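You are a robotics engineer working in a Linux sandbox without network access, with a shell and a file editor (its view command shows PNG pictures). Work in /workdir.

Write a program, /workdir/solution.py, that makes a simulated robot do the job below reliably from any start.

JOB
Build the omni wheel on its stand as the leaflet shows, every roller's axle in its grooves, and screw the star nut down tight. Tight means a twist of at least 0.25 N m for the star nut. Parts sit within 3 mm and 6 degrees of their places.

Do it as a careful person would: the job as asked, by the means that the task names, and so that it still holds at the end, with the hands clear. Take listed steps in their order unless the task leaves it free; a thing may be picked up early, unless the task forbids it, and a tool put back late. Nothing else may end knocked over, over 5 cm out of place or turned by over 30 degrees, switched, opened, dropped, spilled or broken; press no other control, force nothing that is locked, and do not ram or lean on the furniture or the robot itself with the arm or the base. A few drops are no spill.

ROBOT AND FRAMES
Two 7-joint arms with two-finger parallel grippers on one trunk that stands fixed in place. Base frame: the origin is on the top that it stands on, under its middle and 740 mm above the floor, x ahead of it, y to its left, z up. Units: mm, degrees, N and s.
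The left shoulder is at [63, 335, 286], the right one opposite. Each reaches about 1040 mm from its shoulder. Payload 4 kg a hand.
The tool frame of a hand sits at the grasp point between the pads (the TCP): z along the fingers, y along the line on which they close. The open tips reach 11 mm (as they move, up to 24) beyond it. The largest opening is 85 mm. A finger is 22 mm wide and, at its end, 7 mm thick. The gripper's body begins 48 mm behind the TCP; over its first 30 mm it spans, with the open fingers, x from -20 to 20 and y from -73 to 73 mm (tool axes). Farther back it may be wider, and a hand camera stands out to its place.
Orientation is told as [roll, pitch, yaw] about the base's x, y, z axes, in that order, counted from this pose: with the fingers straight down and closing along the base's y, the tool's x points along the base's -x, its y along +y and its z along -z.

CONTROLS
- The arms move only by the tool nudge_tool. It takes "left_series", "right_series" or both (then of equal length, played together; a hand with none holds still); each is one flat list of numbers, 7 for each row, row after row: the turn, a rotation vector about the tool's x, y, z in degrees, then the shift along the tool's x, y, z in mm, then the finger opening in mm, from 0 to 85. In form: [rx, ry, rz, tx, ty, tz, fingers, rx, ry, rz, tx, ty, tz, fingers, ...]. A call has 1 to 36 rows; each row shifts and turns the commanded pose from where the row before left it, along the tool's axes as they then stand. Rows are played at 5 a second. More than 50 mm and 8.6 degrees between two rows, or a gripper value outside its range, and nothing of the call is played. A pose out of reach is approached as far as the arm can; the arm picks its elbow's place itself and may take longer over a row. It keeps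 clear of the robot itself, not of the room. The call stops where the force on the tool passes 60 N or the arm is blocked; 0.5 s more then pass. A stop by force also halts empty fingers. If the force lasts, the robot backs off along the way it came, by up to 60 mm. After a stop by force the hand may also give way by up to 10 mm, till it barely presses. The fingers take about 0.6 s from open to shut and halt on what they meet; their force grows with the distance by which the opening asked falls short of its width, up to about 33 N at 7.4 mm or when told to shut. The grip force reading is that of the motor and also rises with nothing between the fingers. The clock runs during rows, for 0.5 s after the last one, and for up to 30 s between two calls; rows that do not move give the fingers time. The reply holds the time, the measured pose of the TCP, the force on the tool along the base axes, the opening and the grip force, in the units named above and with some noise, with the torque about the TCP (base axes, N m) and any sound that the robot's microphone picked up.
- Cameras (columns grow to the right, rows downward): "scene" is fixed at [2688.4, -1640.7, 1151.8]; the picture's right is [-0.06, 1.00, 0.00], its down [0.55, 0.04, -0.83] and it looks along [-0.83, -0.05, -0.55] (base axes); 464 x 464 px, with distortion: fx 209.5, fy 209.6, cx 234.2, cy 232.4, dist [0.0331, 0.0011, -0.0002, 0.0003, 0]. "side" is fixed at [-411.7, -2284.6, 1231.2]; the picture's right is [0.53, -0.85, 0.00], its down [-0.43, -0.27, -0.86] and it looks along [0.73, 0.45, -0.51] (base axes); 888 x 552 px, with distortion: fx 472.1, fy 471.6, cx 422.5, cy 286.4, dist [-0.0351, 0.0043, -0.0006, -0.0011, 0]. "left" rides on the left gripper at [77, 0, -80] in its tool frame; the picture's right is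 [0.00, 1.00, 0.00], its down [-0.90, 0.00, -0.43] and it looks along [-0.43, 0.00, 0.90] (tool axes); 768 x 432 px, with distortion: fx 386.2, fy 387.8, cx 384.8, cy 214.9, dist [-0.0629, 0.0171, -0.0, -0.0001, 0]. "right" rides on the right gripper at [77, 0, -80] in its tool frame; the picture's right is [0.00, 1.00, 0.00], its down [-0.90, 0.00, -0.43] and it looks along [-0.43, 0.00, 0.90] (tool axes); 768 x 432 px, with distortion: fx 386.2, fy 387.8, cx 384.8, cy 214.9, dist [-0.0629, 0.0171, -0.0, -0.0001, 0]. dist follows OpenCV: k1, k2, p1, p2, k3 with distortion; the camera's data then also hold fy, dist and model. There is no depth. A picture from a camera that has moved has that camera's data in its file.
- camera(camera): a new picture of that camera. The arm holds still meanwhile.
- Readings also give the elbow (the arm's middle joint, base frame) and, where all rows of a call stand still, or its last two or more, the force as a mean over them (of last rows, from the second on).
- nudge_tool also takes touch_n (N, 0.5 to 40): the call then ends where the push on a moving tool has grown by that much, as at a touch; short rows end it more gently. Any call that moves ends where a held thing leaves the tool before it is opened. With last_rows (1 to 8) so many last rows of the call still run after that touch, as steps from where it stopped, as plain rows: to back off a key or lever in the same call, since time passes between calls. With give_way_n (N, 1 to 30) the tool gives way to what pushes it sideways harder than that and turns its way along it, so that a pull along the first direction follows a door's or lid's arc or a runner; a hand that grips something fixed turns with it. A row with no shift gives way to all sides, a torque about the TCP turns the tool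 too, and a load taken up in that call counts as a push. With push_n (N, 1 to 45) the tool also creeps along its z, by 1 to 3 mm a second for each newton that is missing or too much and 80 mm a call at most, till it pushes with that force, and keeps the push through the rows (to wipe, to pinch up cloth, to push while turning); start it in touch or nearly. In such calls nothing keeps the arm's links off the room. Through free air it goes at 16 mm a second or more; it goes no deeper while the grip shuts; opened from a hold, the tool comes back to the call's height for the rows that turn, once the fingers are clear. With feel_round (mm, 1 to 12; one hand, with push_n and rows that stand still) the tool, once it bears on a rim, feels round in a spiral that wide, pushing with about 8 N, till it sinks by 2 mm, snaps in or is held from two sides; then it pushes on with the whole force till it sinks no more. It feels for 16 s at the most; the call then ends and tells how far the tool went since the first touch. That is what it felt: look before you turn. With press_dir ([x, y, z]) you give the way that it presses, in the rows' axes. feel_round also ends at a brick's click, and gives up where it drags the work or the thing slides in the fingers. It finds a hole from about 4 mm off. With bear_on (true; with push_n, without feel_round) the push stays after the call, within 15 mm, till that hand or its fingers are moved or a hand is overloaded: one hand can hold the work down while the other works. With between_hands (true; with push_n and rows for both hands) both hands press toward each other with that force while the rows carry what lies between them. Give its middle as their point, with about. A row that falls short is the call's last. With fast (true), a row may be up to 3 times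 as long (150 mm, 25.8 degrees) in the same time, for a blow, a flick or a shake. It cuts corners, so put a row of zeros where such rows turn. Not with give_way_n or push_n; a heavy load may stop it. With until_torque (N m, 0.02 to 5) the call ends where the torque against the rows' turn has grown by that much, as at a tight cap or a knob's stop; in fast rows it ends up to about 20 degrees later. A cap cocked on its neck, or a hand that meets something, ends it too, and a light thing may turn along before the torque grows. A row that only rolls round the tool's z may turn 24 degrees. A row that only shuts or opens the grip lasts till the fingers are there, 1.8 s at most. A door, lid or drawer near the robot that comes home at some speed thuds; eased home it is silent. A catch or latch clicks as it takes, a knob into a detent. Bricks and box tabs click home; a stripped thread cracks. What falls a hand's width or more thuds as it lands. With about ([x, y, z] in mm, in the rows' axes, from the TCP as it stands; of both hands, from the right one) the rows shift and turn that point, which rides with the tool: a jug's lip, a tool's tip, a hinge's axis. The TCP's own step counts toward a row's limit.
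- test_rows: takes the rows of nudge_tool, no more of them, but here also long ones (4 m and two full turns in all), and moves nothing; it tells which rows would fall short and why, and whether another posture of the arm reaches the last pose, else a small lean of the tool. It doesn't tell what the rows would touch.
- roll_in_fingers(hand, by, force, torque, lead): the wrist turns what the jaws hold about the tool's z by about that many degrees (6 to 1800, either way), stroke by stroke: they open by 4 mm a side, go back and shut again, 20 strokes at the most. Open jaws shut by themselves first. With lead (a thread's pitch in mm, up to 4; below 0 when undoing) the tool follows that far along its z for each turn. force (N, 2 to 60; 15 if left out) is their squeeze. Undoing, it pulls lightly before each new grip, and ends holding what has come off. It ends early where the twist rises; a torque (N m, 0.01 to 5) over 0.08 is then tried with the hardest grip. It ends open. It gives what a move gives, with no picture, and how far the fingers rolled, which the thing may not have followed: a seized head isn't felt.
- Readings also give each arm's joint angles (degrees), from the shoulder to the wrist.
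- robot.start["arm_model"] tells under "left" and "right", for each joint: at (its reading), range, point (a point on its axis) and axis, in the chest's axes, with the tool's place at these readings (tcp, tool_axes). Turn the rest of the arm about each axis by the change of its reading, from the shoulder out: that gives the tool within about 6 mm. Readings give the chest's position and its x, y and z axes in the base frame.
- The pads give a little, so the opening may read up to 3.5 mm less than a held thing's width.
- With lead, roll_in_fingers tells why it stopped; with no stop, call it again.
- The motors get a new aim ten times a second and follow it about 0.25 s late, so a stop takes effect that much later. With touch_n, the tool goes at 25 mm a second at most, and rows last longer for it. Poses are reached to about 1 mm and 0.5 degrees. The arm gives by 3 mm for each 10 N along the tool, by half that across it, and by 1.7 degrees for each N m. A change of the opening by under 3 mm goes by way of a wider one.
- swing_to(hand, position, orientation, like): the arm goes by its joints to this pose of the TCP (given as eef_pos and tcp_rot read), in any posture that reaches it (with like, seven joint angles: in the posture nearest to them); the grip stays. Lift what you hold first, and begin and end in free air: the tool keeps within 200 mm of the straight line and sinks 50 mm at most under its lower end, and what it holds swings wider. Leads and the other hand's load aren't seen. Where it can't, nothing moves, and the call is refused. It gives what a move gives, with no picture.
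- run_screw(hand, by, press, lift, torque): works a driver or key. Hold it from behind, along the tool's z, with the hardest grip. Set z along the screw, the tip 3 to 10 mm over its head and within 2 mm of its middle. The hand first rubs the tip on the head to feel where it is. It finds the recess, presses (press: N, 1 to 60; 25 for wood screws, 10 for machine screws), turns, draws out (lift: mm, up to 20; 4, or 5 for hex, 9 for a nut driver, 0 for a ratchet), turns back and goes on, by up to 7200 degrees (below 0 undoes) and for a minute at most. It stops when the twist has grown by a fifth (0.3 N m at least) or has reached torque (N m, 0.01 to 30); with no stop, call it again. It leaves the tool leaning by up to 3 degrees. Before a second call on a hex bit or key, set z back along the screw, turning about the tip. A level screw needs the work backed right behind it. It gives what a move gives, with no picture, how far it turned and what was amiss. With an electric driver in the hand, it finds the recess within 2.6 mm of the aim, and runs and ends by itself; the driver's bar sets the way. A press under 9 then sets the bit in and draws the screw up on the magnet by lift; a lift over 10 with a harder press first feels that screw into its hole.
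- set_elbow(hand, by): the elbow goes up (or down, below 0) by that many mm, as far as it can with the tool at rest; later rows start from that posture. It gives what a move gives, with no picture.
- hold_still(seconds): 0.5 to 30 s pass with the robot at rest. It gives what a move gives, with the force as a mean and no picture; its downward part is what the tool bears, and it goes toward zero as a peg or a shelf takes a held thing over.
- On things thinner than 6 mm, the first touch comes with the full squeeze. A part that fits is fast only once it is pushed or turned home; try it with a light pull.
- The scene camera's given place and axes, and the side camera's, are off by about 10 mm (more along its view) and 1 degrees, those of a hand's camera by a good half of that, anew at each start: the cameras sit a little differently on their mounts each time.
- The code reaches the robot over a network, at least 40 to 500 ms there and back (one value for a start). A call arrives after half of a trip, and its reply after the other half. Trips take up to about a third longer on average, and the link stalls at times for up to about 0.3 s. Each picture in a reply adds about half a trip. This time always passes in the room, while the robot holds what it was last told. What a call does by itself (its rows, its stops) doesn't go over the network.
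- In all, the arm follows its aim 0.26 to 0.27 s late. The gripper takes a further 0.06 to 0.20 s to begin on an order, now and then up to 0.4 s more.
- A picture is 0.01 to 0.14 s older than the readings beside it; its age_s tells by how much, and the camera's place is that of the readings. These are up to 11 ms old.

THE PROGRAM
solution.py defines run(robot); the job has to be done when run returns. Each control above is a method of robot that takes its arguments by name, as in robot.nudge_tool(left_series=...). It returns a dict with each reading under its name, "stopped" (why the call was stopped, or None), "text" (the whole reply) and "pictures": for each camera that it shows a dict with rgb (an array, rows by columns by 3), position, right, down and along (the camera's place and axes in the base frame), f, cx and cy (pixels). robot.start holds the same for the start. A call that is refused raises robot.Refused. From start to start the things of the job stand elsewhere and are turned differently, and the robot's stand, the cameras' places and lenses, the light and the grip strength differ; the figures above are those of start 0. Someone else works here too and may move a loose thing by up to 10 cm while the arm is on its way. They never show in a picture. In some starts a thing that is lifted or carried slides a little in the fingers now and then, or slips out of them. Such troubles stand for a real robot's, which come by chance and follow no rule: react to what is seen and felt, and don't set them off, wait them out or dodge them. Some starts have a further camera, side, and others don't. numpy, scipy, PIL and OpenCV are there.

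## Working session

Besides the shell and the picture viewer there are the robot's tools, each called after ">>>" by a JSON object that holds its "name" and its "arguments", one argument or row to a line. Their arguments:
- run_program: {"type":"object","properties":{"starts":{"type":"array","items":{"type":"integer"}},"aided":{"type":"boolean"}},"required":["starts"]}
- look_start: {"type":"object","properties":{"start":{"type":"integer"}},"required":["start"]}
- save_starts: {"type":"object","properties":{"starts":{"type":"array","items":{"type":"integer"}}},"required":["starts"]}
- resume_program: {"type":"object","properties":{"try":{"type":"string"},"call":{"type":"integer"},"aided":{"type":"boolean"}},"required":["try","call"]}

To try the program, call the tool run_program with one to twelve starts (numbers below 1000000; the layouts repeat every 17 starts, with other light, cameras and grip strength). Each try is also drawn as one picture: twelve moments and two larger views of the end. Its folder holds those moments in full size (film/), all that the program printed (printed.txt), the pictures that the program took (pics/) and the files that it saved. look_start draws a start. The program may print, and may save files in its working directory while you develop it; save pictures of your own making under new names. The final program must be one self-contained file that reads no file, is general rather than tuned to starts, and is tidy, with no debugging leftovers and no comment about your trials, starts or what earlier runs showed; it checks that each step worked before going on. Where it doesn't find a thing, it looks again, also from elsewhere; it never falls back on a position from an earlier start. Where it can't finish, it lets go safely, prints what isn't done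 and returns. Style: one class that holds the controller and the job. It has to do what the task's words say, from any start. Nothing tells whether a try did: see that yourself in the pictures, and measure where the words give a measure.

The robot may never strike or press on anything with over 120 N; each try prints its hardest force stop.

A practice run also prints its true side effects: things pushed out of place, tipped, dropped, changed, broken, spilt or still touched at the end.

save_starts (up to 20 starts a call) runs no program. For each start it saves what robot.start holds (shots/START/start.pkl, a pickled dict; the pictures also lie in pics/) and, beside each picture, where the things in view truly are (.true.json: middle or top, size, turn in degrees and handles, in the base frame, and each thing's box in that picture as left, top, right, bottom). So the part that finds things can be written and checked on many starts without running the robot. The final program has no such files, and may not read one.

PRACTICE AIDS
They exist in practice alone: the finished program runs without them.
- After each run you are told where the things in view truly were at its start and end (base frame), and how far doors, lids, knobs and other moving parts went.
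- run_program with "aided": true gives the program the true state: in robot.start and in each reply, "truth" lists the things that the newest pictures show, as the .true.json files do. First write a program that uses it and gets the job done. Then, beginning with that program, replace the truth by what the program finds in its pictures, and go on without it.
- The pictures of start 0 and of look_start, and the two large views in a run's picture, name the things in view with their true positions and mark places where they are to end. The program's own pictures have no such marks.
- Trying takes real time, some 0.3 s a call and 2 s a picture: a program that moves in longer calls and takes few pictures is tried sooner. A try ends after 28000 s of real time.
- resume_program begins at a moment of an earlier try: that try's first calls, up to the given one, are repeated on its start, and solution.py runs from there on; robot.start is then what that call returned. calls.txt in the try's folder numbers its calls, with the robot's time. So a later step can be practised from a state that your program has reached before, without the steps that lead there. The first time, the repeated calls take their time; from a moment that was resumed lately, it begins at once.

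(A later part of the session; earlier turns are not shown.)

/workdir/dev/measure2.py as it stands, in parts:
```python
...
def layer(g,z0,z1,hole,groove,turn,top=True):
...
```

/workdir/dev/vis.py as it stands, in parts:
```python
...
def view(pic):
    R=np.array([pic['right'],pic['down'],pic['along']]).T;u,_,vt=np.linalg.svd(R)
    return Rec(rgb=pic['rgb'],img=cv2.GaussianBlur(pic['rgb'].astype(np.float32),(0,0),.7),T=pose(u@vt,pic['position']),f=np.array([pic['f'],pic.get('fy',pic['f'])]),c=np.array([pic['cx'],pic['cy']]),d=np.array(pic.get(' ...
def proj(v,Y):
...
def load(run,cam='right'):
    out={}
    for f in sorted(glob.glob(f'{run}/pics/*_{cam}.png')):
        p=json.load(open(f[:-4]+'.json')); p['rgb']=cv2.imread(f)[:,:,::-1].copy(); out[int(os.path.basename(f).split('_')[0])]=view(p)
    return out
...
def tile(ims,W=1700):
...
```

>>> {"name": "run_program", "arguments": {
  "starts": [0],
  "aided": true
}}

```text
start 0: the program ran to its end; ended at 83 s after 59 calls; force stops 0; side effects: none; picture: runs/007_start0/film.png
truly, at the start (base frame, mm): wheel stand middle [510.0, -138.0, 69.0], turned 0.0 degrees; rubber roller middle [204.0, -125.0, 29.0], turned -1.0 degrees; rubber roller middle [202.0, -185.0, 29.0], turned -1.0 degrees; rubber roller middle [201.0, -245.0, 29.0], turned -1.0 degrees; rubber roller middle [199.0, -305.0, 29.0], turned -1.0 degrees; rubber roller middle [306.0, -128.0, 29.0], turned -1.0 degrees; rubber roller middle [304.0, -188.0, 29.0], turned -1.0 degrees; rubber roller middle [303.0, -248.0, 29.0], turned -1.0 degrees; rubber roller middle [301.0, -308.0, 29.0], turned -1.0 degrees; wheel plate middle [667.0, -272.0, 19.0], turned -21.0 degrees; wheel plate middle [703.0, -122.0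, 28.0], turned -8.0 degrees; wheel plate middle [888.0, -227.0, 22.0], turned -23.0 degrees; star nut middle [516.0, -298.0, 10.0], turned 107.0 degrees; omni wheel leaflet middle [452.0, 105.0, 133.0], turned 9.0 degrees; omni wheel parts board middle [776.0, -200.0, 5.0], turned -2.0 degrees
truly, at the end (base frame, mm): wheel stand middle [510.0, -138.0, 69.0], turned 0.0 degrees; rubber roller middle [204.0, -125.0, 29.0], turned -1.0 degrees; rubber roller middle [202.0, -185.0, 29.0], turned -1.0 degrees; rubber roller middle [201.0, -245.0, 29.0], turned -1.0 degrees; rubber roller middle [199.0, -305.0, 29.0], turned -1.0 degrees; rubber roller middle [306.0, -128.0, 29.0], turned -1.0 degrees; rubber roller middle [304.0, -188.0, 29.0], turned -1.0 degrees; rubber roller middle [303.0, -248.0, 29.0], turned -1.0 degrees; rubber roller middle [301.0, -308.0, 29.0], turned -1.0 degrees; wheel plate middle [667.0, -272.0, 19.0], turned -21.0 degrees; wheel plate middle [703.0, -122.0, 28.0], turned -8.0 degrees; wheel plate middle [888.0, -227.0, 22.0], turned -23.0 degrees; star nut middle [516.0, -298.0, 10.0], turned 107.0 degrees; omni wheel leaflet middle [452.0, 105.0, 133.0], turned 9.0 degrees; omni wheel parts board middle [253.0, -216.0, 16.0], turned -1.0 degrees; omni wheel parts board middle [776.0, -200.0, 5.0], turned -2.0 degrees
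2.1] [0.1, 20.0, -128.9] touch_n
cmd [ 510.   -135.75  202.  ] [   0.   20. -129.] got [ 510.2 -135.3  202.2] [0.1, 20.0, -128.9] touch_n
cmd [ 510.   -135.75  202.  ] [-8.0000e-02  2.0100e+01 -1.2903e+02] got [ 510.2 -135.3  202.2] [0.1, 20.0, -128.9] touch_n
cmd [ 510.   -135.75  202.  ] [  -0.17   20.19 -129.06] got [ 510.2 -135.3  202.2] [0.1, 20.0, -128.9] touch_n
cmd [ 510.   -135.75  202.  ] [  -0.25   20.29 -129.09] got [ 510.4 -134.7  202.1] [-0.2, 20.3, -129.0] touch_n
cmd [ 510.   -135.75  202.  ] [  -0.34   20.39 -129.12] got [ 510.4 -134.7  202.2] [-0.2, 20.3, -129.0] touch_n
cmd [ 510.   -135.75  202.  ] [  -0.42   20.49 -129.15] got [ 510.4 -134.7  202.2] [-0.2, 20.3, -129.0] touch_n
cmd [ 510.   -135.75  202.  ] [  -0.5    20.58 -129.17] got [ 510.4 -134.8  202.2] [-0.2, 20.3, -129.0] touch_n
cmd [ 510.   -135.75  202.  ] [  -0.59   20.68 -129.2 ] got [ 511.1 -134.6  201.9] [-0.6, 20.7, -129.2] touch_n
cmd [ 510.   -135.75  202.  ] [  -0.67   20.78 -129.23] got [ 511.1 -134.6  201.9] [-0.6, 20.7, -129.2] touch_n
cmd [ 510.25 -135.75  202.  ] [  -0.67   20.78 -129.23] got [ 511.1 -134.6  201.9] [-0.6, 20.7, -129.2]
cmd [ 510.5  -135.75  202.  ] [  -0.67   20.78 -129.23] got [ 511.4 -134.7  203.2] [-0.6, 20.7, -129.2]
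cmd [ 510.75 -135.75  202.  ] [  -0.67   20.78 -129.23] got [ 512.3 -134.6  203.1] [-0.6, 20.7, -129.2]
cmd [ 511.   -135.75  202.  ] [  -0.67   20.78 -129.23] got [ 512.2 -134.7  201.7] [-0.6, 20.7, -129.2]
cmd [ 511.25 -135.75  202.  ] [  -0.67   20.78 -129.23] got [ 512.2 -134.7  201.8] [-0.6, 20.7, -129.2]
cmd [ 511.5  -135.75  202.  ] [  -0.67   20.78 -129.23] got [ 512.2 -134.7  201.8] [-0.6, 20.7, -129.2]
cmd [ 511.75 -135.75  202.  ] [  -0.67   20.78 -129.23] got [ 512.2 -135.7  202.9] [-0.6, 20.7, -129.2]
cmd [ 512.   -135.75  202.  ] [  -0.67   20.78 -129.23] got [ 512.2 -135.9  201.5] [-0.6, 20.7, -129.2]
cmd [ 512.25 -135.75  202.  ] [  -0.67   20.78 -129.23] got [ 512.2 -135.9  201.6] [-0.6, 20.7, -129.2]
cmd [ 512.5  -135.75  202.  ] [  -0.67   20.78 -129.23] got [ 512.2 -135.9  201.6] [-0.6, 20.7, -129.2]
cmd [ 512.75 -135.75  202.  ] [  -0.67   20.78 -129.23] got [ 512.2 -135.9  201.6] [-0.6, 20.7, -129.2]
cmd [ 513.   -135.75  202.  ] [  -0.67   20.78 -129.23] got [ 512.2 -135.9  201.6] [-0.6, 20.7, -129.2]
cmd [ 513.25 -135.75  202.  ] [  -0.67   20.78 -129.23] got [ 512.2 -135.9  201.6] [-0.6, 20.7, -129.2]
cmd [ 513.5  -135.75  202.  ] [  -0.67   20.78 -129.23] got [ 512.2 -135.9  201.6] [-0.6, 20.7, -129.2]
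```

```bash
cd /workdir; grep ^cmd $(ls -d runs/* | tail -1)/printed.txt | head -30 | tr -s ' '
```

```text
cmd [ 510. -138. 220.] [ 0. 20. -130.] got [ 510.3 -138.6 218.8] [0.1, 20.0, -129.9]
cmd [ 510.25 -138. 220. ] [ 0. 20. -130.] got [ 510.3 -138.6 218.8] [0.1, 20.0, -129.9] touch_n
cmd [ 510.5 -138. 220. ] [ 0. 20. -130.] got [ 510.3 -138.6 218.8] [0.1, 20.0, -129.9] touch_n
cmd [ 510.75 -138. 220. ] [ 0. 20. -130.] got [ 510.9 -138.3 218.7] [0.1, 20.0, -129.9] touch_n
cmd [ 511. -138. 220.] [ 0. 20. -130.] got [ 510.9 -138.3 218.8] [0.1, 20.0, -129.9] touch_n
cmd [ 511.25 -138. 220. ] [ 0. 20. -130.] got [ 512.1 -137.9 219.9] [0.1, 20.0, -129.9] touch_n
cmd [ 511.5 -138. 220. ] [ 0. 20. -130.] got [ 512.2 -137. 218.6] [0.1, 20.0, -129.9] touch_n
cmd [ 511.75 -138. 220. ] [ 0. 20. -130.] got [ 512.2 -137. 218.6] [0.1, 20.0, -129.9] touch_n
cmd [ 512. -138. 220.] [ 0. 20. -130.] got [ 512.2 -137. 218.6] [0.1, 20.0, -129.9] touch_n
cmd [ 512.25 -138. 220. ] [ 0. 20. -130.] got [ 512.3 -138. 218.7] [0.1, 20.0, -129.9] touch_n
cmd [ 512. -137.75 220. ] [ 0. 20. -130.] got [ 512.3 -138. 218.7] [0.1, 20.0, -129.9] touch_n
cmd [ 511.75 -137.5 220. ] [ 0. 20. -130.] got [ 512.1 -137.2 218.7] [0.1, 20.0, -129.9] touch_n
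cmd [ 511.5 -137.25 220. ] [ 0. 20. -130.] got [ 511.1 -137.2 219.5] [0.1, 20.0, -129.9] touch_n
cmd [ 511.25 -137. 220. ] [ 0. 20. -130.] got [ 511.1 -137.2 219.5] [0.1, 20.0, -129.9] touch_n
cmd [ 511. -136.75 220. ] [ 0. 20. -130.] got [ 511.1 -136. 219.5] [0.1, 20.0, -129.9] touch_n
cmd [ 510.75 -136.5 220. ] [ 0. 20. -130.] got [ 510.8 -135. 219.6] [0.1, 20.0, -129.9] touch_n
cmd [ 510.5 -136.25 220. ] [ 0. 20. -130.] got [ 510.8 -135. 219.6] [0.1, 20.0, -129.9] touch_n
cmd [ 510.25 -136. 220. ] [ 0. 20. -130.] got [ 510.8 -135. 219.6] [0.1, 20.0, -129.9] touch_n
cmd [ 510. -135.75 220. ] [ 0. 20. -130.] got [ 510.8 -135. 219.6] [0.1, 20.0, -129.9] touch_n
cmd [ 510. -135.75 217. ] [ 0. 20. -130.] got [ 511. -136.1 216.1] [0.1, 20.0, -129.9] touch_n
cmd [ 510. -135.75 214. ] [ 0. 20. -130.] got [ 510.4 -134.9 212.7] [0.1, 20.0, -129.9] touch_n
cmd [ 510. -135.75 211. ] [ 0. 20. -130.] got [ 510.7 -135. 210.1] [0.1, 20.0, -129.9] touch_n
cmd [ 510. -135.75 208. ] [ 0. 20. -130.] got [ 510.7 -135.2 207.8] [0.1, 20.0, -129.9] touch_n
cmd [ 510. -135.75 205. ] [ 0. 20. -130.] got [ 510.5 -135.2 204. ] [0.1, 20.0, -129.9] touch_n
cmd [ 510. -135.75 202. ] [ 0. 20. -130.] got [ 510.5 -135.3 202.1] [0.1, 20.0, -129.9] touch_n
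cmd [ 510. -135.75 202. ] [ -0. 20. -129.88] got [ 510.5 -135.3 202.2] [0.1, 20.0, -129.9] touch_n
cmd [ 510. -135.75 202. ] [ 0. 20. -129.75] got [ 510.5 -135.3 202.2] [0.1, 20.0, -129.9] touch_n
cmd [ 510. -135.75 202. ] [ 0. 20. -129.62] got [ 511. -134. 202.] [0.1, 20.0, -129.4] touch_n
cmd [ 510. -135.75 202. ] [ 0. 20. -129.5] got [ 511.1 -134.1 202.2] [0.1, 20.0, -129.4] touch_n
cmd [ 510. -135.75 202. ] [ 0. 20. -129.38] got [ 511.1 -135.2 202.9] [0.1, 20.0, -129.4] touch_n
```

```bash
cd /workdir; mkdir -p src; cat > src/a_vision.py <<'E'
"""Builds the omni wheel on its stand with the right arm and its hand camera.

Parts are located by fitting their edges to pictures. Poses are 4 x 4 matrices in the base
frame; lengths are in mm and angles in degrees.
"""
from types import SimpleNamespace as Record

import cv2
import numpy as np

UP = np.array([0.0, 0.0, 1.0])


# ---------------------------------------------------------------- geometry

def rot(vector):
    return cv2.Rodrigues(np.radians(np.asarray(vector, float)))[0]


def rot_vector(matrix):
    return np.degrees(cv2.Rodrigues(np.ascontiguousarray(matrix[:3, :3]))[0].ravel())


def frame(position=(0, 0, 0), rotation=np.eye(3)):
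    pose = np.eye(4)
    pose[:3, :3], pose[:3, 3] = rotation, position
    return pose


def turned(x=0.0, y=0.0, z=0.0):
    return frame(rotation=rot([x, y, z]))


def nudged(step):
    return frame(step[:3], rot(step[3:6]))


def raised(pose, height):
    return frame(UP * height) @ pose


def inv(pose):
    return frame(-pose[:3, :3].T @ pose[:3, 3], pose[:3, :3].T)


def put(pose, points):
    return points @ pose[:3, :3].T + pose[:3, 3]


def norm(vectors):
    return np.linalg.norm(vectors, axis=-1)


def unit(vectors):
    return vectors / (norm(vectors)[..., None] + 1e-12)


def wrap(angle, period=360.0):
    return (angle + period / 2) % period - period / 2


def heading(vector):
    return np.degrees(np.arctan2(vector[1], vector[0]))


def angle_between(a, b):
    return np.degrees(np.arccos(np.clip(unit(a) @ unit(b), -1, 1)))


def tilt(pose):
    return angle_between(pose[:3, 2], UP)


def gap(a, b):
    """Distance and angle between two poses."""
    return norm(a[:3, 3] - b[:3, 3]), norm(rot_vector(inv(a) @ b))


def levelled(pose):
    return frame(pose[:3, 3], rot([0, 0, heading(pose[:3, 1]) - 90]))


# ---------------------------------------------------------------- shapes of the parts

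def ring(radius, count=72):
    angles = np.linspace(0, 2 * np.pi, count, endpoint=False)
    return np.c_[np.cos(angles), np.sin(angles)] * np.reshape(radius, (-1, 1))


def square(half):
    return np.array([[1, 1], [-1, 1], [-1, -1], [1, -1]]) * float(half)


def plate_outline(turn, grooves):
    """Four roller pockets, the first facing `turn`, with or without the axle grooves."""
    side = [(29.2, 11.7), (32.6, 23.35)]
    if grooves:
        side += [(42.0, 23.35), (42.0, 32.0), (50.35, 32.0), (50.35, 23.35)]
    side = np.array(side)
    arc = np.radians(np.linspace(22.5, 67.5, 13))
    quarter = np.vstack([side[::-1] * [1, -1], [[28.1, 0]], side,
                         np.c_[np.cos(arc), np.sin(arc)] * 60.95])
    return np.vstack([quarter @ rot([0, 0, turn + 90 * k])[:2, :2].T for k in range(4)])


def prism_edges(outline, low, high, faces=("top", "bottom", "walls"), spacing=2.5):
    """Edge samples as rows of point, tangent, two face normals and a flag for smooth edges."""
    sides = np.roll(outline, -1, axis=0) - outline
    along = np.c_[unit(sides), np.zeros(len(sides))]
    out = np.cross(along, UP)
    rows = []

    def shares(length):
        count = max(1, round(length / spacing))
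        return (np.arange(count) + 0.5) / count

    for i, corner in enumerate(outline):
        for face, z, normal in (("top", high, UP), ("bottom", low, -UP)):
            if face in faces:
                rows += [[*(corner + s * sides[i]), z, *along[i], *out[i], *normal, 0]
                         for s in shares(norm(sides[i]))]
        if "walls" in faces and np.cross(along[i - 1], along[i])[2] > 1e-6:
            smooth = along[i - 1] @ along[i] > 0.85
            rows += [[*corner, low + s * (high - low), *UP, *out[i - 1], *out[i], smooth]
                     for s in shares(high - low)]
    return np.array(rows, float).reshape(-1, 13)


def layered(layers):
    """Tells which points lie in a stack of layers, each (low, high, outline, holes...)."""
    cell = 0.25
    half = max(abs(layer[2]).max() for layer in layers) + 1
    size = int(2 * half / cell) + 2
    levels = sorted({z for layer in layers for z in layer[:2]})
    filled = np.zeros((len(levels) + 1, size, size), bool)
    for low, high, *outlines in layers:
        polygons = [np.round((o + half) / cell * 16).astype(np.int32) for o in outlines]
        mask = cv2.fillPoly(np.zeros((size, size), np.uint8), polygons, 1, shift=4)
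        filled[levels.index(low) + 1:levels.index(high) + 1] |= mask > 0

    def inside(points):
        ij = np.clip(np.round((points[..., :2] + half) / cell).astype(int), 0, size - 1)
        return filled[np.searchsorted(levels, points[..., 2]), ij[..., 1], ij[..., 0]]
    return inside


def shape(name, edges, inside, outline, level, **more):
    """A part's edges and volume; `outline` is what it looks like from above, at `level`."""
    edges = np.vstack(edges)
    return Record(name=name, points=edges[:, :3], tangents=edges[:, 3:6], face_a=edges[:, 6:9],
                  face_b=edges[:, 9:12], smooth=edges[:, 12] > 0, inside=inside, level=level,
                  outline=prism_edges(outline, 0, 0, ("top",), 1.0), **more)


def plate_shape(name, colour, height, decks):
    """A plate made of decks (low, high, outline, grooved outline or None) round the square hole."""
    hole = square(6.3)[::-1]
    edges, layers = [prism_edges(hole, 0, height, ("top",))], []
    for low, high, outline, grooved in decks:
        if grooved is None:
            edges.append(prism_edges(outline, low, high))
            layers.append((low, high, outline, hole))
        else:
            edges += [prism_edges(grooved, low, high, ("top",)),
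                      prism_edges(outline, low, high, ("bottom", "walls"))]
            layers += [(low, high - 7, outline, hole), (high - 7, high, grooved, hole)]
    _, level, outline, grooved = [deck for deck in decks if abs(deck[2]).max() > 50][-1]
    return shape(name, edges, layered(layers), outline if grooved is None else grooved, level,
                 colour=colour, period=90, core=24, radius=61, height=height)


def stand_shape():
    layers = [(0, 14, square(69.9)), (14, 35.6, ring(15.6)), (35.6, 41.1, ring(24.95)),
              (41.1, 116.2, square(6)), (116.2, 137.5, ring(3.6, 24))]
    faces = [("top", "walls"), ("walls",), ("top", "bottom", "walls"), ("walls",), ("top", "walls")]
    edges = [prism_edges(outline, low, high, f) for (low, high, outline), f in zip(layers, faces)]
    return shape("stand", edges, layered(layers), square(70), 14,
                 colour="grey", period=90, core=60, radius=99, height=14)


def nut_shape():
    angles = np.linspace(0, 2 * np.pi, 96, endpoint=False)
    star, hole = ring(19.3 + 2.94 * np.cos(6 * angles), 96), ring(4.6, 24)[::-1]
    edges = [prism_edges(star, 6, 18.7), prism_edges(hole, 0, 18.7, ("top",))]
    return shape("star nut", edges, layered([(6, 18.7, star, hole)]), star, 17,
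                 colour="black", period=60, core=14, radius=23, height=19)


def roller_shape():
    """A barrel round the y axis, with its origin in the middle."""
    def girth(y):
        return 16.3 - 4.0 * (y / 21.7) ** 2

    def inside(points):
        return (abs(points[..., 1]) < 21.7) & (norm(points[..., ::2]) < girth(points[..., 1]))

    def round_at(angles, y):
        return np.c_[np.cos(angles), np.full(len(angles), y), np.sin(angles)]

    angles, half_step = np.linspace(0, 2 * np.pi, 72, endpoint=False), np.pi / 72
    edges = []
    for y in np.linspace(-20, 20, 27):
        slope = -8.0 * y / 21.7 ** 2
        edges.append(np.c_[round_at(angles, y / girth(y)) * girth(y),
                           unit(round_at(angles, 0) * slope + [0, 1, 0]),
                           unit(round_at(angles - half_step, -slope)),
                           unit(round_at(angles + half_step, -slope)), np.ones(72)])
    for end in (-1, 1):
        edges.append(np.c_[round_at(angles, 0) * girth(21.7) + [0, 21.7 * end, 0],
                           round_at(angles + np.pi / 2, 0), unit(round_at(angles, 0.37 * end)),
                           np.tile([0, end, 0, 1], (72, 1))])
    ys = np.linspace(-22, 22, 9)
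    outline = np.vstack([np.c_[girth(ys), ys], np.c_[-girth(ys), -ys]])
    return shape("roller", edges, inside, outline, 0,
                 colour="black", period=180, core=12, radius=32, height=16)


STAND, NUT, ROLLER = stand_shape(), nut_shape(), roller_shape()
BOTTOM = plate_shape("orange plate", "orange", 18,
                     [(0, 17.9, plate_outline(0, False), plate_outline(0, True))])
MIDDLE = plate_shape("white plate", "white", 36,
                     [(0, 14.45, plate_outline(0, False), None),
                      (14.45, 35.95, plate_outline(45, False), plate_outline(45, True))])
TOP = plate_shape("yellow plate", "yellow", 23.45,
                  [(0, 11.45, plate_outline(45, False), None), (11.45, 23.45, ring(18.95), None)])


def finger_reach(opening):
    """How far the finger tips stand beyond the TCP; they swing forward as they close."""
    return np.sqrt(57.5 ** 2 - (opening / 2 - 5.7) ** 2) - 33.2


def finger_boxes(opening):
    """Both fingers with their links, as (low corner, high corner) in the tool frame."""
    tip, half = finger_reach(opening), opening / 2
    boxes = [((-11, half, tip - 38), (11, half + 8, tip)),
             ((-11, half, tip - 38), (11, half + 14, tip - 18)),
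             ((-19, half - 4, -80), (19, min(half + 34, 73), tip - 36))]
    boxes += [((low[0], -high[1], low[2]), (high[0], -low[1], high[2])) for low, high in boxes]
    return np.array(boxes, float)


# ---------------------------------------------------------------- pictures

def make_view(picture, hand, opening):
    u, _, vt = np.linalg.svd(np.array([picture[k] for k in ("right", "down", "along")]).T)
    image = cv2.GaussianBlur(np.asarray(picture["rgb"], np.float32)[..., :3], (0, 0), 0.7)
    return Record(image=image, pose=frame(picture["position"], u @ vt), hand=hand, opening=opening,
                  focal=np.array([picture["f"], picture.get("fy", picture["f"])]),
                  centre=np.array([picture["cx"], picture["cy"]]),
                  lens=np.array(picture.get("dist", np.zeros(5)), float), field=None)


def project(view, points):
    """Pixels of points given in the camera's frame."""
    depth = np.maximum(points[..., 2], 1.0)
    x, y = np.clip(points[..., 0] / depth, -1.8, 1.8), np.clip(points[..., 1] / depth, -1.8, 1.8)
    k1, k2, p1, p2, k3 = view.lens
    r2 = x * x + y * y
    gain = 1 + r2 * (k1 + r2 * (k2 + r2 * k3))
    return np.stack([x * gain + 2 * p1 * x * y + p2 * (r2 + 2 * x * x),
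                     y * gain + p1 * (r2 + 2 * y * y) + 2 * p2 * x * y], -1) * view.focal + view.centre


def in_sight(view, camera, points, margin):
    """Which points are inside the picture and not behind a finger grown by `margin`."""
    pixels = project(view, put(inv(camera), points))
    clear = np.all((pixels > 5) & (pixels < np.array(view.image.shape[1::-1]) - 6), axis=-1)
    eye = (inv(view.hand) @ camera)[:3, 3]
    rays = put(inv(view.hand), points) - eye + 1e-9
    for low, high in finger_boxes(view.opening):
        a, b = (low - margin - eye) / rays, (high + margin - eye) / rays
        enter, leave = np.minimum(a, b).max(-1), np.maximum(a, b).min(-1)
        clear &= ~((enter < leave) & (enter < 1) & (leave > 0))
    return clear


def visible_edges(part, pose, view, camera, others):
    """Indices of the edge samples that should show; `others` are (part, pose) that may hide them."""
    sight = unit((inv(pose) @ camera)[:3, 3] - part.points)
    a, b = (sight * part.face_a).sum(1), (sight * part.face_b).sum(1)
    index = np.flatnonzero(np.where(part.smooth, a * b < 0, np.maximum(a, b) > 0.1))
    index = index[in_sight(view, camera, put(pose, part.points[index]), 1.5)]
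    start = part.points[index] + 0.5 * unit(part.face_a[index] + part.face_b[index])
    steps = np.r_[np.arange(0.5, 12, 0.8), np.arange(12, 170, 2.5)]
    rays = start[:, None] + sight[index][:, None] * steps[:, None]
    hidden = part.inside(rays).any(1)
    for other, other_pose in others:
        hidden |= other.inside(put(inv(other_pose) @ pose, rays)).any(1)
    return index[~hidden]


def direction_field(image, contrast, blur):
    """Doubled-angle unit vectors across the edges of a picture; faint edges count for less."""
    dx = cv2.Sobel(image, cv2.CV_32F, 1, 0, scale=0.125)
    dy = cv2.Sobel(image, cv2.CV_32F, 0, 1, scale=0.125)
    xx, yy, xy = (dx * dx).sum(2), (dy * dy).sum(2), (dx * dy).sum(2)
    strength = xx + yy
    scale = strength + contrast ** 2 + 0.15 * cv2.dilate(strength, np.ones((5, 5), np.uint8))
    return cv2.GaussianBlur(np.dstack([(xx - yy) / scale, 2 * xy / scale]), (0, 0), blur)


def doubled(normals):
    return np.c_[normals[:, 0] ** 2 - normals[:, 1] ** 2, 2 * normals[:, 0] * normals[:, 1]]


def best_shift(view, pixels, normals, reach):
    """The shift in the picture that lays the most samples on edges of their direction."""
    if view.field is None:
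        view.field = direction_field(view.image, 4.0, 1.5)
    span = np.arange(-reach, reach + 1, 2)
    shifts = np.stack(np.meshgrid(span, span), -1).reshape(-1, 2)
    some = slice(None, None, len(pixels) // 300 + 1)
    at = np.clip(np.round(pixels[some][None] + shifts[:, None]).astype(int),
                 0, np.array(view.image.shape[1::-1]) - 1)
    score = (view.field[at[..., 1], at[..., 0]] * doubled(normals[some])).sum(2).mean(1)
    return shifts[np.argmax(score - 0.05 * norm(shifts) / reach)]


def match_edges(part, index, in_camera, view, reach, slack=0):
    """Looks across each sample for an edge within `reach` pixels, after a shift of up to `slack`."""
    points = part.points[index]
    pixels = project(view, put(in_camera, points))
    along = unit(project(view, put(in_camera, points + 0.1 * part.tangents[index])) - pixels)
    normals = along[:, ::-1] * [-1, 1]
    if slack:
        pixels = pixels + best_shift(view, pixels, normals, slack)
    offsets = np.arange(-reach - 1.5, reach + 1.51, 0.5)
    profile = 0
    for aside in (-1.5, 0, 1.5):
        at = (pixels + aside * along)[:, None] + offsets[:, None] * normals[:, None]
        profile = profile + cv2.remap(view.image, at.astype(np.float32), None, cv2.INTER_CUBIC,
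                                      borderMode=cv2.BORDER_REPLICATE) / 3
    slope = norm(profile[:, 4:] - profile[:, :-4]) / 2
    offsets, middle = offsets[3:-3], slope[:, 1:-1]
    peaks = (middle >= slope[:, :-2]) & (middle > slope[:, 2:]) & (middle > 2.0)
    score = peaks * np.sqrt(middle) / (1 + (offsets / (0.6 * reach)) ** 2)
    rows, best = np.arange(len(index)), score.argmax(1)
    before, peak, after = (slope[rows, best + k] for k in range(3))
    offset = offsets[best] + 0.25 * (before - after) / np.minimum(before - 2 * peak + after, -1e-6)
    found = score[rows, best] > 0
    return Record(points=points[found], normals=normals[found],
                  pixels=(pixels + offset[:, None] * normals)[found],
                  weights=np.minimum(peak[found] / 12, 1))


def fit(part, guess, spread, views, mount, others=(), slack=0, reach=8, mount_spread=None):
    """Fits a part's pose to the edges in the views, and with `mount_spread` the camera mount too.

    `spread` says how far the guess may be off along and about the part's axes. The result's
    support is the share of the expected edges that the worst view shows in their place.
    """
    free = 6 if mount_spread is None else 12
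    stiffness = 1 / np.r_[spread, np.ones(6) if mount_spread is None else mount_spread][:free] ** 2
    state = np.zeros(12)

    def placed(view, values):
        return inv(view.pose @ mount @ nudged(values[6:])) @ guess @ nudged(values)

    def misfit(view, edges, values):
        pixels = project(view, put(placed(view, values), edges.points))
        return ((pixels - edges.pixels) * edges.normals).sum(1)

    for width in np.round(np.geomspace(reach, 2.5, 7) * 2) / 2:
        matches = []
        for view in views:
            camera = view.pose @ mount @ nudged(state[6:])
            index = visible_edges(part, guess @ nudged(state), view, camera, others)
            if len(index) < 15:
                return Record(pose=guess, mount=mount, support=0.0)
            edges = match_edges(part, index, placed(view, state), view, width, slack)
            matches.append((view, edges, len(index)))
        for round_ in range(3):
            matrix, vector = np.diag(stiffness), -stiffness * state[:free]
            for view, edges, count in matches:
                errors = misfit(view, edges, state)
                slopes = np.stack([misfit(view, edges, state + step) - errors
                                   for step in np.eye(12)[:free] * 1e-3], 1) * 1e3
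                soft = width / 4 + (slack if round_ == 0 else 0)
                weights = edges.weights / (1 + (errors / soft) ** 2) * min(1, 100 / count) * 8 / width
                matrix += slopes.T @ (slopes * weights[:, None])
                vector -= slopes.T @ (weights * errors)
            state[:free] += np.linalg.solve(matrix, vector)
        slack = 0
    support = min((abs(misfit(view, edges, state)) < 1.0).sum() / count
                  for view, edges, count in matches)
    return Record(pose=guess @ nudged(state), mount=mount @ nudged(state[6:]), support=support)


def plan_image(view, camera, area, level):
    """The picture as seen from straight above at one height, a pixel a mm, and what of it counts."""
    x, y = np.meshgrid(np.arange(*area[0]), np.arange(*area[1]))
    points = np.dstack([x, y, np.full(x.shape, level)]).astype(float)
    blur = 0.4 * view.focal[0] / max(camera[2, 3] - level, 60)
    pixels = project(view, put(inv(camera), points)).astype(np.float32)
    image = cv2.remap(cv2.GaussianBlur(view.image, (0, 0), blur), pixels, None, cv2.INTER_LINEAR,
                      borderMode=cv2.BORDER_REPLICATE)
    seen = in_sight(view, camera, points[::4, ::4], 2.0).repeat(4, 0).repeat(4, 1)
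    return image, seen[:x.shape[0], :x.shape[1]]


def has_colour(image, colour, bench):
    """Pixels of a part's colour, judged against the colour of the grey bench top."""
    red, green, blue = np.moveaxis((image + 1) / bench, 2, 0)
    most, least = np.maximum(np.maximum(red, green), blue), np.minimum(np.minimum(red, green), blue)
    return {"orange": (red > 1.6 * green) & (red > 2 * blue),
            "yellow": (green > 1.6 * blue) & (red < 1.65 * green) & (red > green),
            "white": (least > 0.75) & (least > 0.75 * most),
            "grey": (most < 0.85) & (least > 0.7 * most),
            "black": (most < 0.55) & (blue < 1.35 * red + 0.02)}[colour]


def spot(part, view, camera, area, base, bench, count):
    """Likely poses, best first, of a part that lies about level with its origin at height `base`."""
    image, seen = plan_image(view, camera, area, base + part.level)
    field = direction_field(image, 3.0, 1.0) * seen[..., None]
    coloured = (has_colour(image, part.colour, bench) & seen).astype(np.float32)
    coloured = cv2.blur(coloured, (int(1.6 * part.core),) * 2)
    half = int(part.radius) + 2
    best, best_turn = np.full(seen.shape, -1.0), np.zeros(seen.shape)
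    for turn in np.arange(0, part.period, min(6, 180 / part.radius)):
        spin = rot([0, 0, turn])
        at = np.round(part.outline[:, :3] @ spin.T).astype(int) + half
        kernel = np.zeros((2 * half + 1, 2 * half + 1, 2), np.float32)
        np.add.at(kernel, (at[:, 1], at[:, 0]), doubled(part.outline[:, 6:9] @ spin.T) / len(at))
        score = sum(cv2.filter2D(field[..., k], -1, kernel[..., k], borderType=cv2.BORDER_CONSTANT)
                    for k in range(2))
        best_turn[score > best] = turn
        best = np.maximum(best, score)
    best[coloured < 0.55] = -1
    poses = []
    while len(poses) < count and best.max() > 0.12:
        row, column = np.unravel_index(best.argmax(), best.shape)
        poses.append(frame([area[0][0] + column, area[1][0] + row, base],
                           rot([0, 0, best_turn[row, column]])))
        cv2.circle(best, (int(column), int(row)), 2 * min(part.core, 20), -1, -1)
    return poses
E
cat > dev/t1.py <<'E'
import sys,time,json,glob,os; sys.path.insert(0,'/workdir/src')
from a_vision import *
np.set_printoptions(precision=2,suppress=True,linewidth=160)
CAM=frame([77,0,-80],np.array([[0,1,0],[-.9028,0,-.43],[-.43,0,.9028]]).T)
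def loadv(run,n,opening=85):
    f=f'{run}/pics/{n:03d}_right.png'; p=json.load(open(f[:-4]+'.json')); p['rgb']=cv2.imread(f)[:,:,::-1]
    v=make_view(p,None,opening); v.hand=v.pose@inv(CAM); return v
if __name__=='__main__':
  for n in (13,20,28):
    v=loadv('runs/004_start0',n); bench=np.array([165,160,150.])
    for part,base in ((STAND,0),(BOTTOM,5),(MIDDLE,5),(TOP,5),(NUT,5),(ROLLER,28)):
        t=time.time(); c=spot(part,v,v.pose,((100,1080),(-440,80)),base,bench,9 if part is ROLLER else 2); t1=time.time()
        for g in c:
            r=fit(part,g,[5,5,8,4,4,5],[v],np.eye(4),reach=4); print(n,part.name,g[:3,3],heading(g[:3,0]).round(),'->',r.pose[:3,3],tilt(r.pose).round(1),round(r.support,2))
        print('   time',round(t1-t,2),round(time.time()-t1,2))
E
python3 dev/t1.py
```

```text
13 stand [ 510. -132.    0.] 0.0 -> [ 511.03 -133.7     6.85] 0.5 0.94
13 stand [ 551. -132.    0.] 89.0 -> [ 550.9  -130.61   -4.76] 2.1 0.38
   time 11.54 0.96
13 orange plate [ 669. -270.    5.] 68.0 -> [ 667.51 -268.24   14.05] 0.8 0.89
   time 3.92 0.13
13 white plate [ 708. -117.    5.] 83.0 -> [ 704.8  -118.45   14.92] 1.0 0.88
13 white plate [ 499. -129.    5.] 3.0 -> [ 496.84 -129.66    5.87] 2.4 0.18
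   time 7.13 0.46
   time 4.45 0.0
13 star nut [ 517. -292.    5.] 48.0 -> [ 516.91 -292.3    15.06] 7.6 0.96
13 star nut [ 629. -251.    5.] 42.0 -> [ 628.04 -250.96    5.36] 5.1 0.55
   time 2.32 0.67
13 roller [ 626. -253.   28.] 158.0 -> [ 622.87 -250.03   44.35] 0.5 0.87
13 roller [ 516. -289.   28.] 45.0 -> [ 514.85 -292.13   15.04] 6.0 0.8
13 roller [544.  49.  28.] 6.0 -> [544.2   52.02  24.1 ] 5.8 0.51
13 roller [584.  55.  28.] 6.0 -> [583.15  62.57  22.68] 0.6 0.61
13 roller [ 321. -123.   28.] 84.0 -> [ 318.04 -122.65   23.39] 2.1 0.72
13 roller [ 682. -152.   28.] 28.0 -> [ 676.67 -151.58   35.93] 4.1 0.6
13 roller [ 685. -229.   28.] 73.0 -> [ 687.74 -228.28   12.78] 3.8 0.77
13 roller [ 638. -210.   28.] 169.0 -> [ 639.8  -209.92   22.09] 0.2 0.57
13 roller [ 317. -303.   28.] 84.0 -> [ 309.56 -305.06   22.91] 4.7 0.67
   time 4.25 0.71
20 stand [ 854. -123.    0.] 87.0 -> [ 855.76 -122.16   -3.15] 0.6 0.3
20 stand [ 847. -273.    0.] 87.0 -> [ 847.53 -273.77    0.55] 1.5 0.39
   time 10.63 0.17
20 orange plate [ 666. -270.    5.] 68.0 -> [ 666.5  -268.32   13.21] 0.1 0.93
   time 2.4 0.08
20 white plate [ 703. -117.    5.] 83.0 -> [ 703.52 -118.62   14.8 ] 0.8 0.93
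   time 2.33 0.1
20 yellow plate [ 892. -224.    5.] 68.0 -> [ 888.25 -223.83   13.9 ] 0.8 0.91
20 yellow plate [ 846. -204.    5.] 21.0 -> [ 847.71 -205.04    1.25] 4.6 0.33
   time 2.49 0.22
20 star nut [ 679. -227.    5.] 6.0 -> [ 678.64 -226.59    8.56] 1.7 0.48
20 star nut [ 626. -252.    5.] 42.0 -> [ 625.85 -250.91   14.75] 3.6 0.47
   time 1.11 0.1
20 roller [ 625. -252.   28.] 158.0 -> [ 623.81 -253.21   22.94] 2.2 0.8
20 roller [ 682. -227.   28.] 68.0 -> [ 682.54 -225.18   42.72] 2.9 0.78
20 roller [ 872. -183.   28.] 112.0 -> [ 877.16 -182.51    9.59] 17.3 0.85
20 roller [ 741. -145.   28.] 135.0 -> [ 741.45 -145.04   15.98] 2.7 0.52
20 roller [ 574. -183.   28.] 6.0 -> [ 574.07 -181.52   32.22] 1.9 0.48
20 roller [ 848. -241.   28.] 17.0 -> [ 843.72 -240.09   29.71] 8.2 0.89
20 roller [ 660. -133.   28.] 28.0 -> [ 658.69 -131.15   13.44] 7.3 0.48
20 roller [ 643. -196.   28.] 112.0 -> [ 641.64 -195.67   26.57] 1.8 0.55
20 roller [ 681. -157.   28.] 56.0 -> [ 681.14 -157.31   29.03] 6.1 0.46
   time 3.08 0.5
28 stand [ 302. -159.    0.] 89.0 -> [ 304.25 -159.78    6.05] 1.1 0.42
28 stand [ 297. -269.    0.] 89.0 -> [ 296.01 -269.04   -3.87] 0.5 0.45
   time 6.37 0.16
   time 2.3 0.0
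   time 2.36 0.0
   time 3.86 0.0
28 star nut [ 309. -120.    5.] 24.0 -> [ 306.62 -121.58    9.16] 10.2 0.39
28 star nut [ 307. -186.    5.] 36.0 -> [ 305.23 -184.92    1.17] 7.0 0.46
   time 1.54 0.16
28 roller [ 302. -184.   28.] 90.0 -> [ 304.88 -184.33   32.06] 1.8 0.95
28 roller [ 301. -245.   28.] 90.0 -> [ 303.25 -244.43   31.49] 1.4 0.95
28 roller [ 198. -120.   28.] 90.0 -> [ 198.81 -120.2    28.35] 2.1 0.68
28 roller [ 197. -181.   28.] 90.0 -> [ 200.67 -181.55   33.96] 1.1 0.68
28 roller [ 304. -123.   28.] 90.0 -> [ 306.45 -123.98   31.79] 3.4 0.8
28 roller [ 196. -242.   28.] 90.0 -> [ 198.25 -241.38   31.71] 1.6 0.69
28 roller [ 300. -306.   28.] 90.0 -> [ 301.87 -304.11   32.55] 1.4 0.94
28 roller [ 194. -303.   28.] 84.0 -> [ 193.81 -303.1    26.85] 3.9 0.71
28 roller [354.  22.  28.] 73.0 -> [354.48  27.98  17.06] 2.9 0.34
   time 4.78 0.76
```

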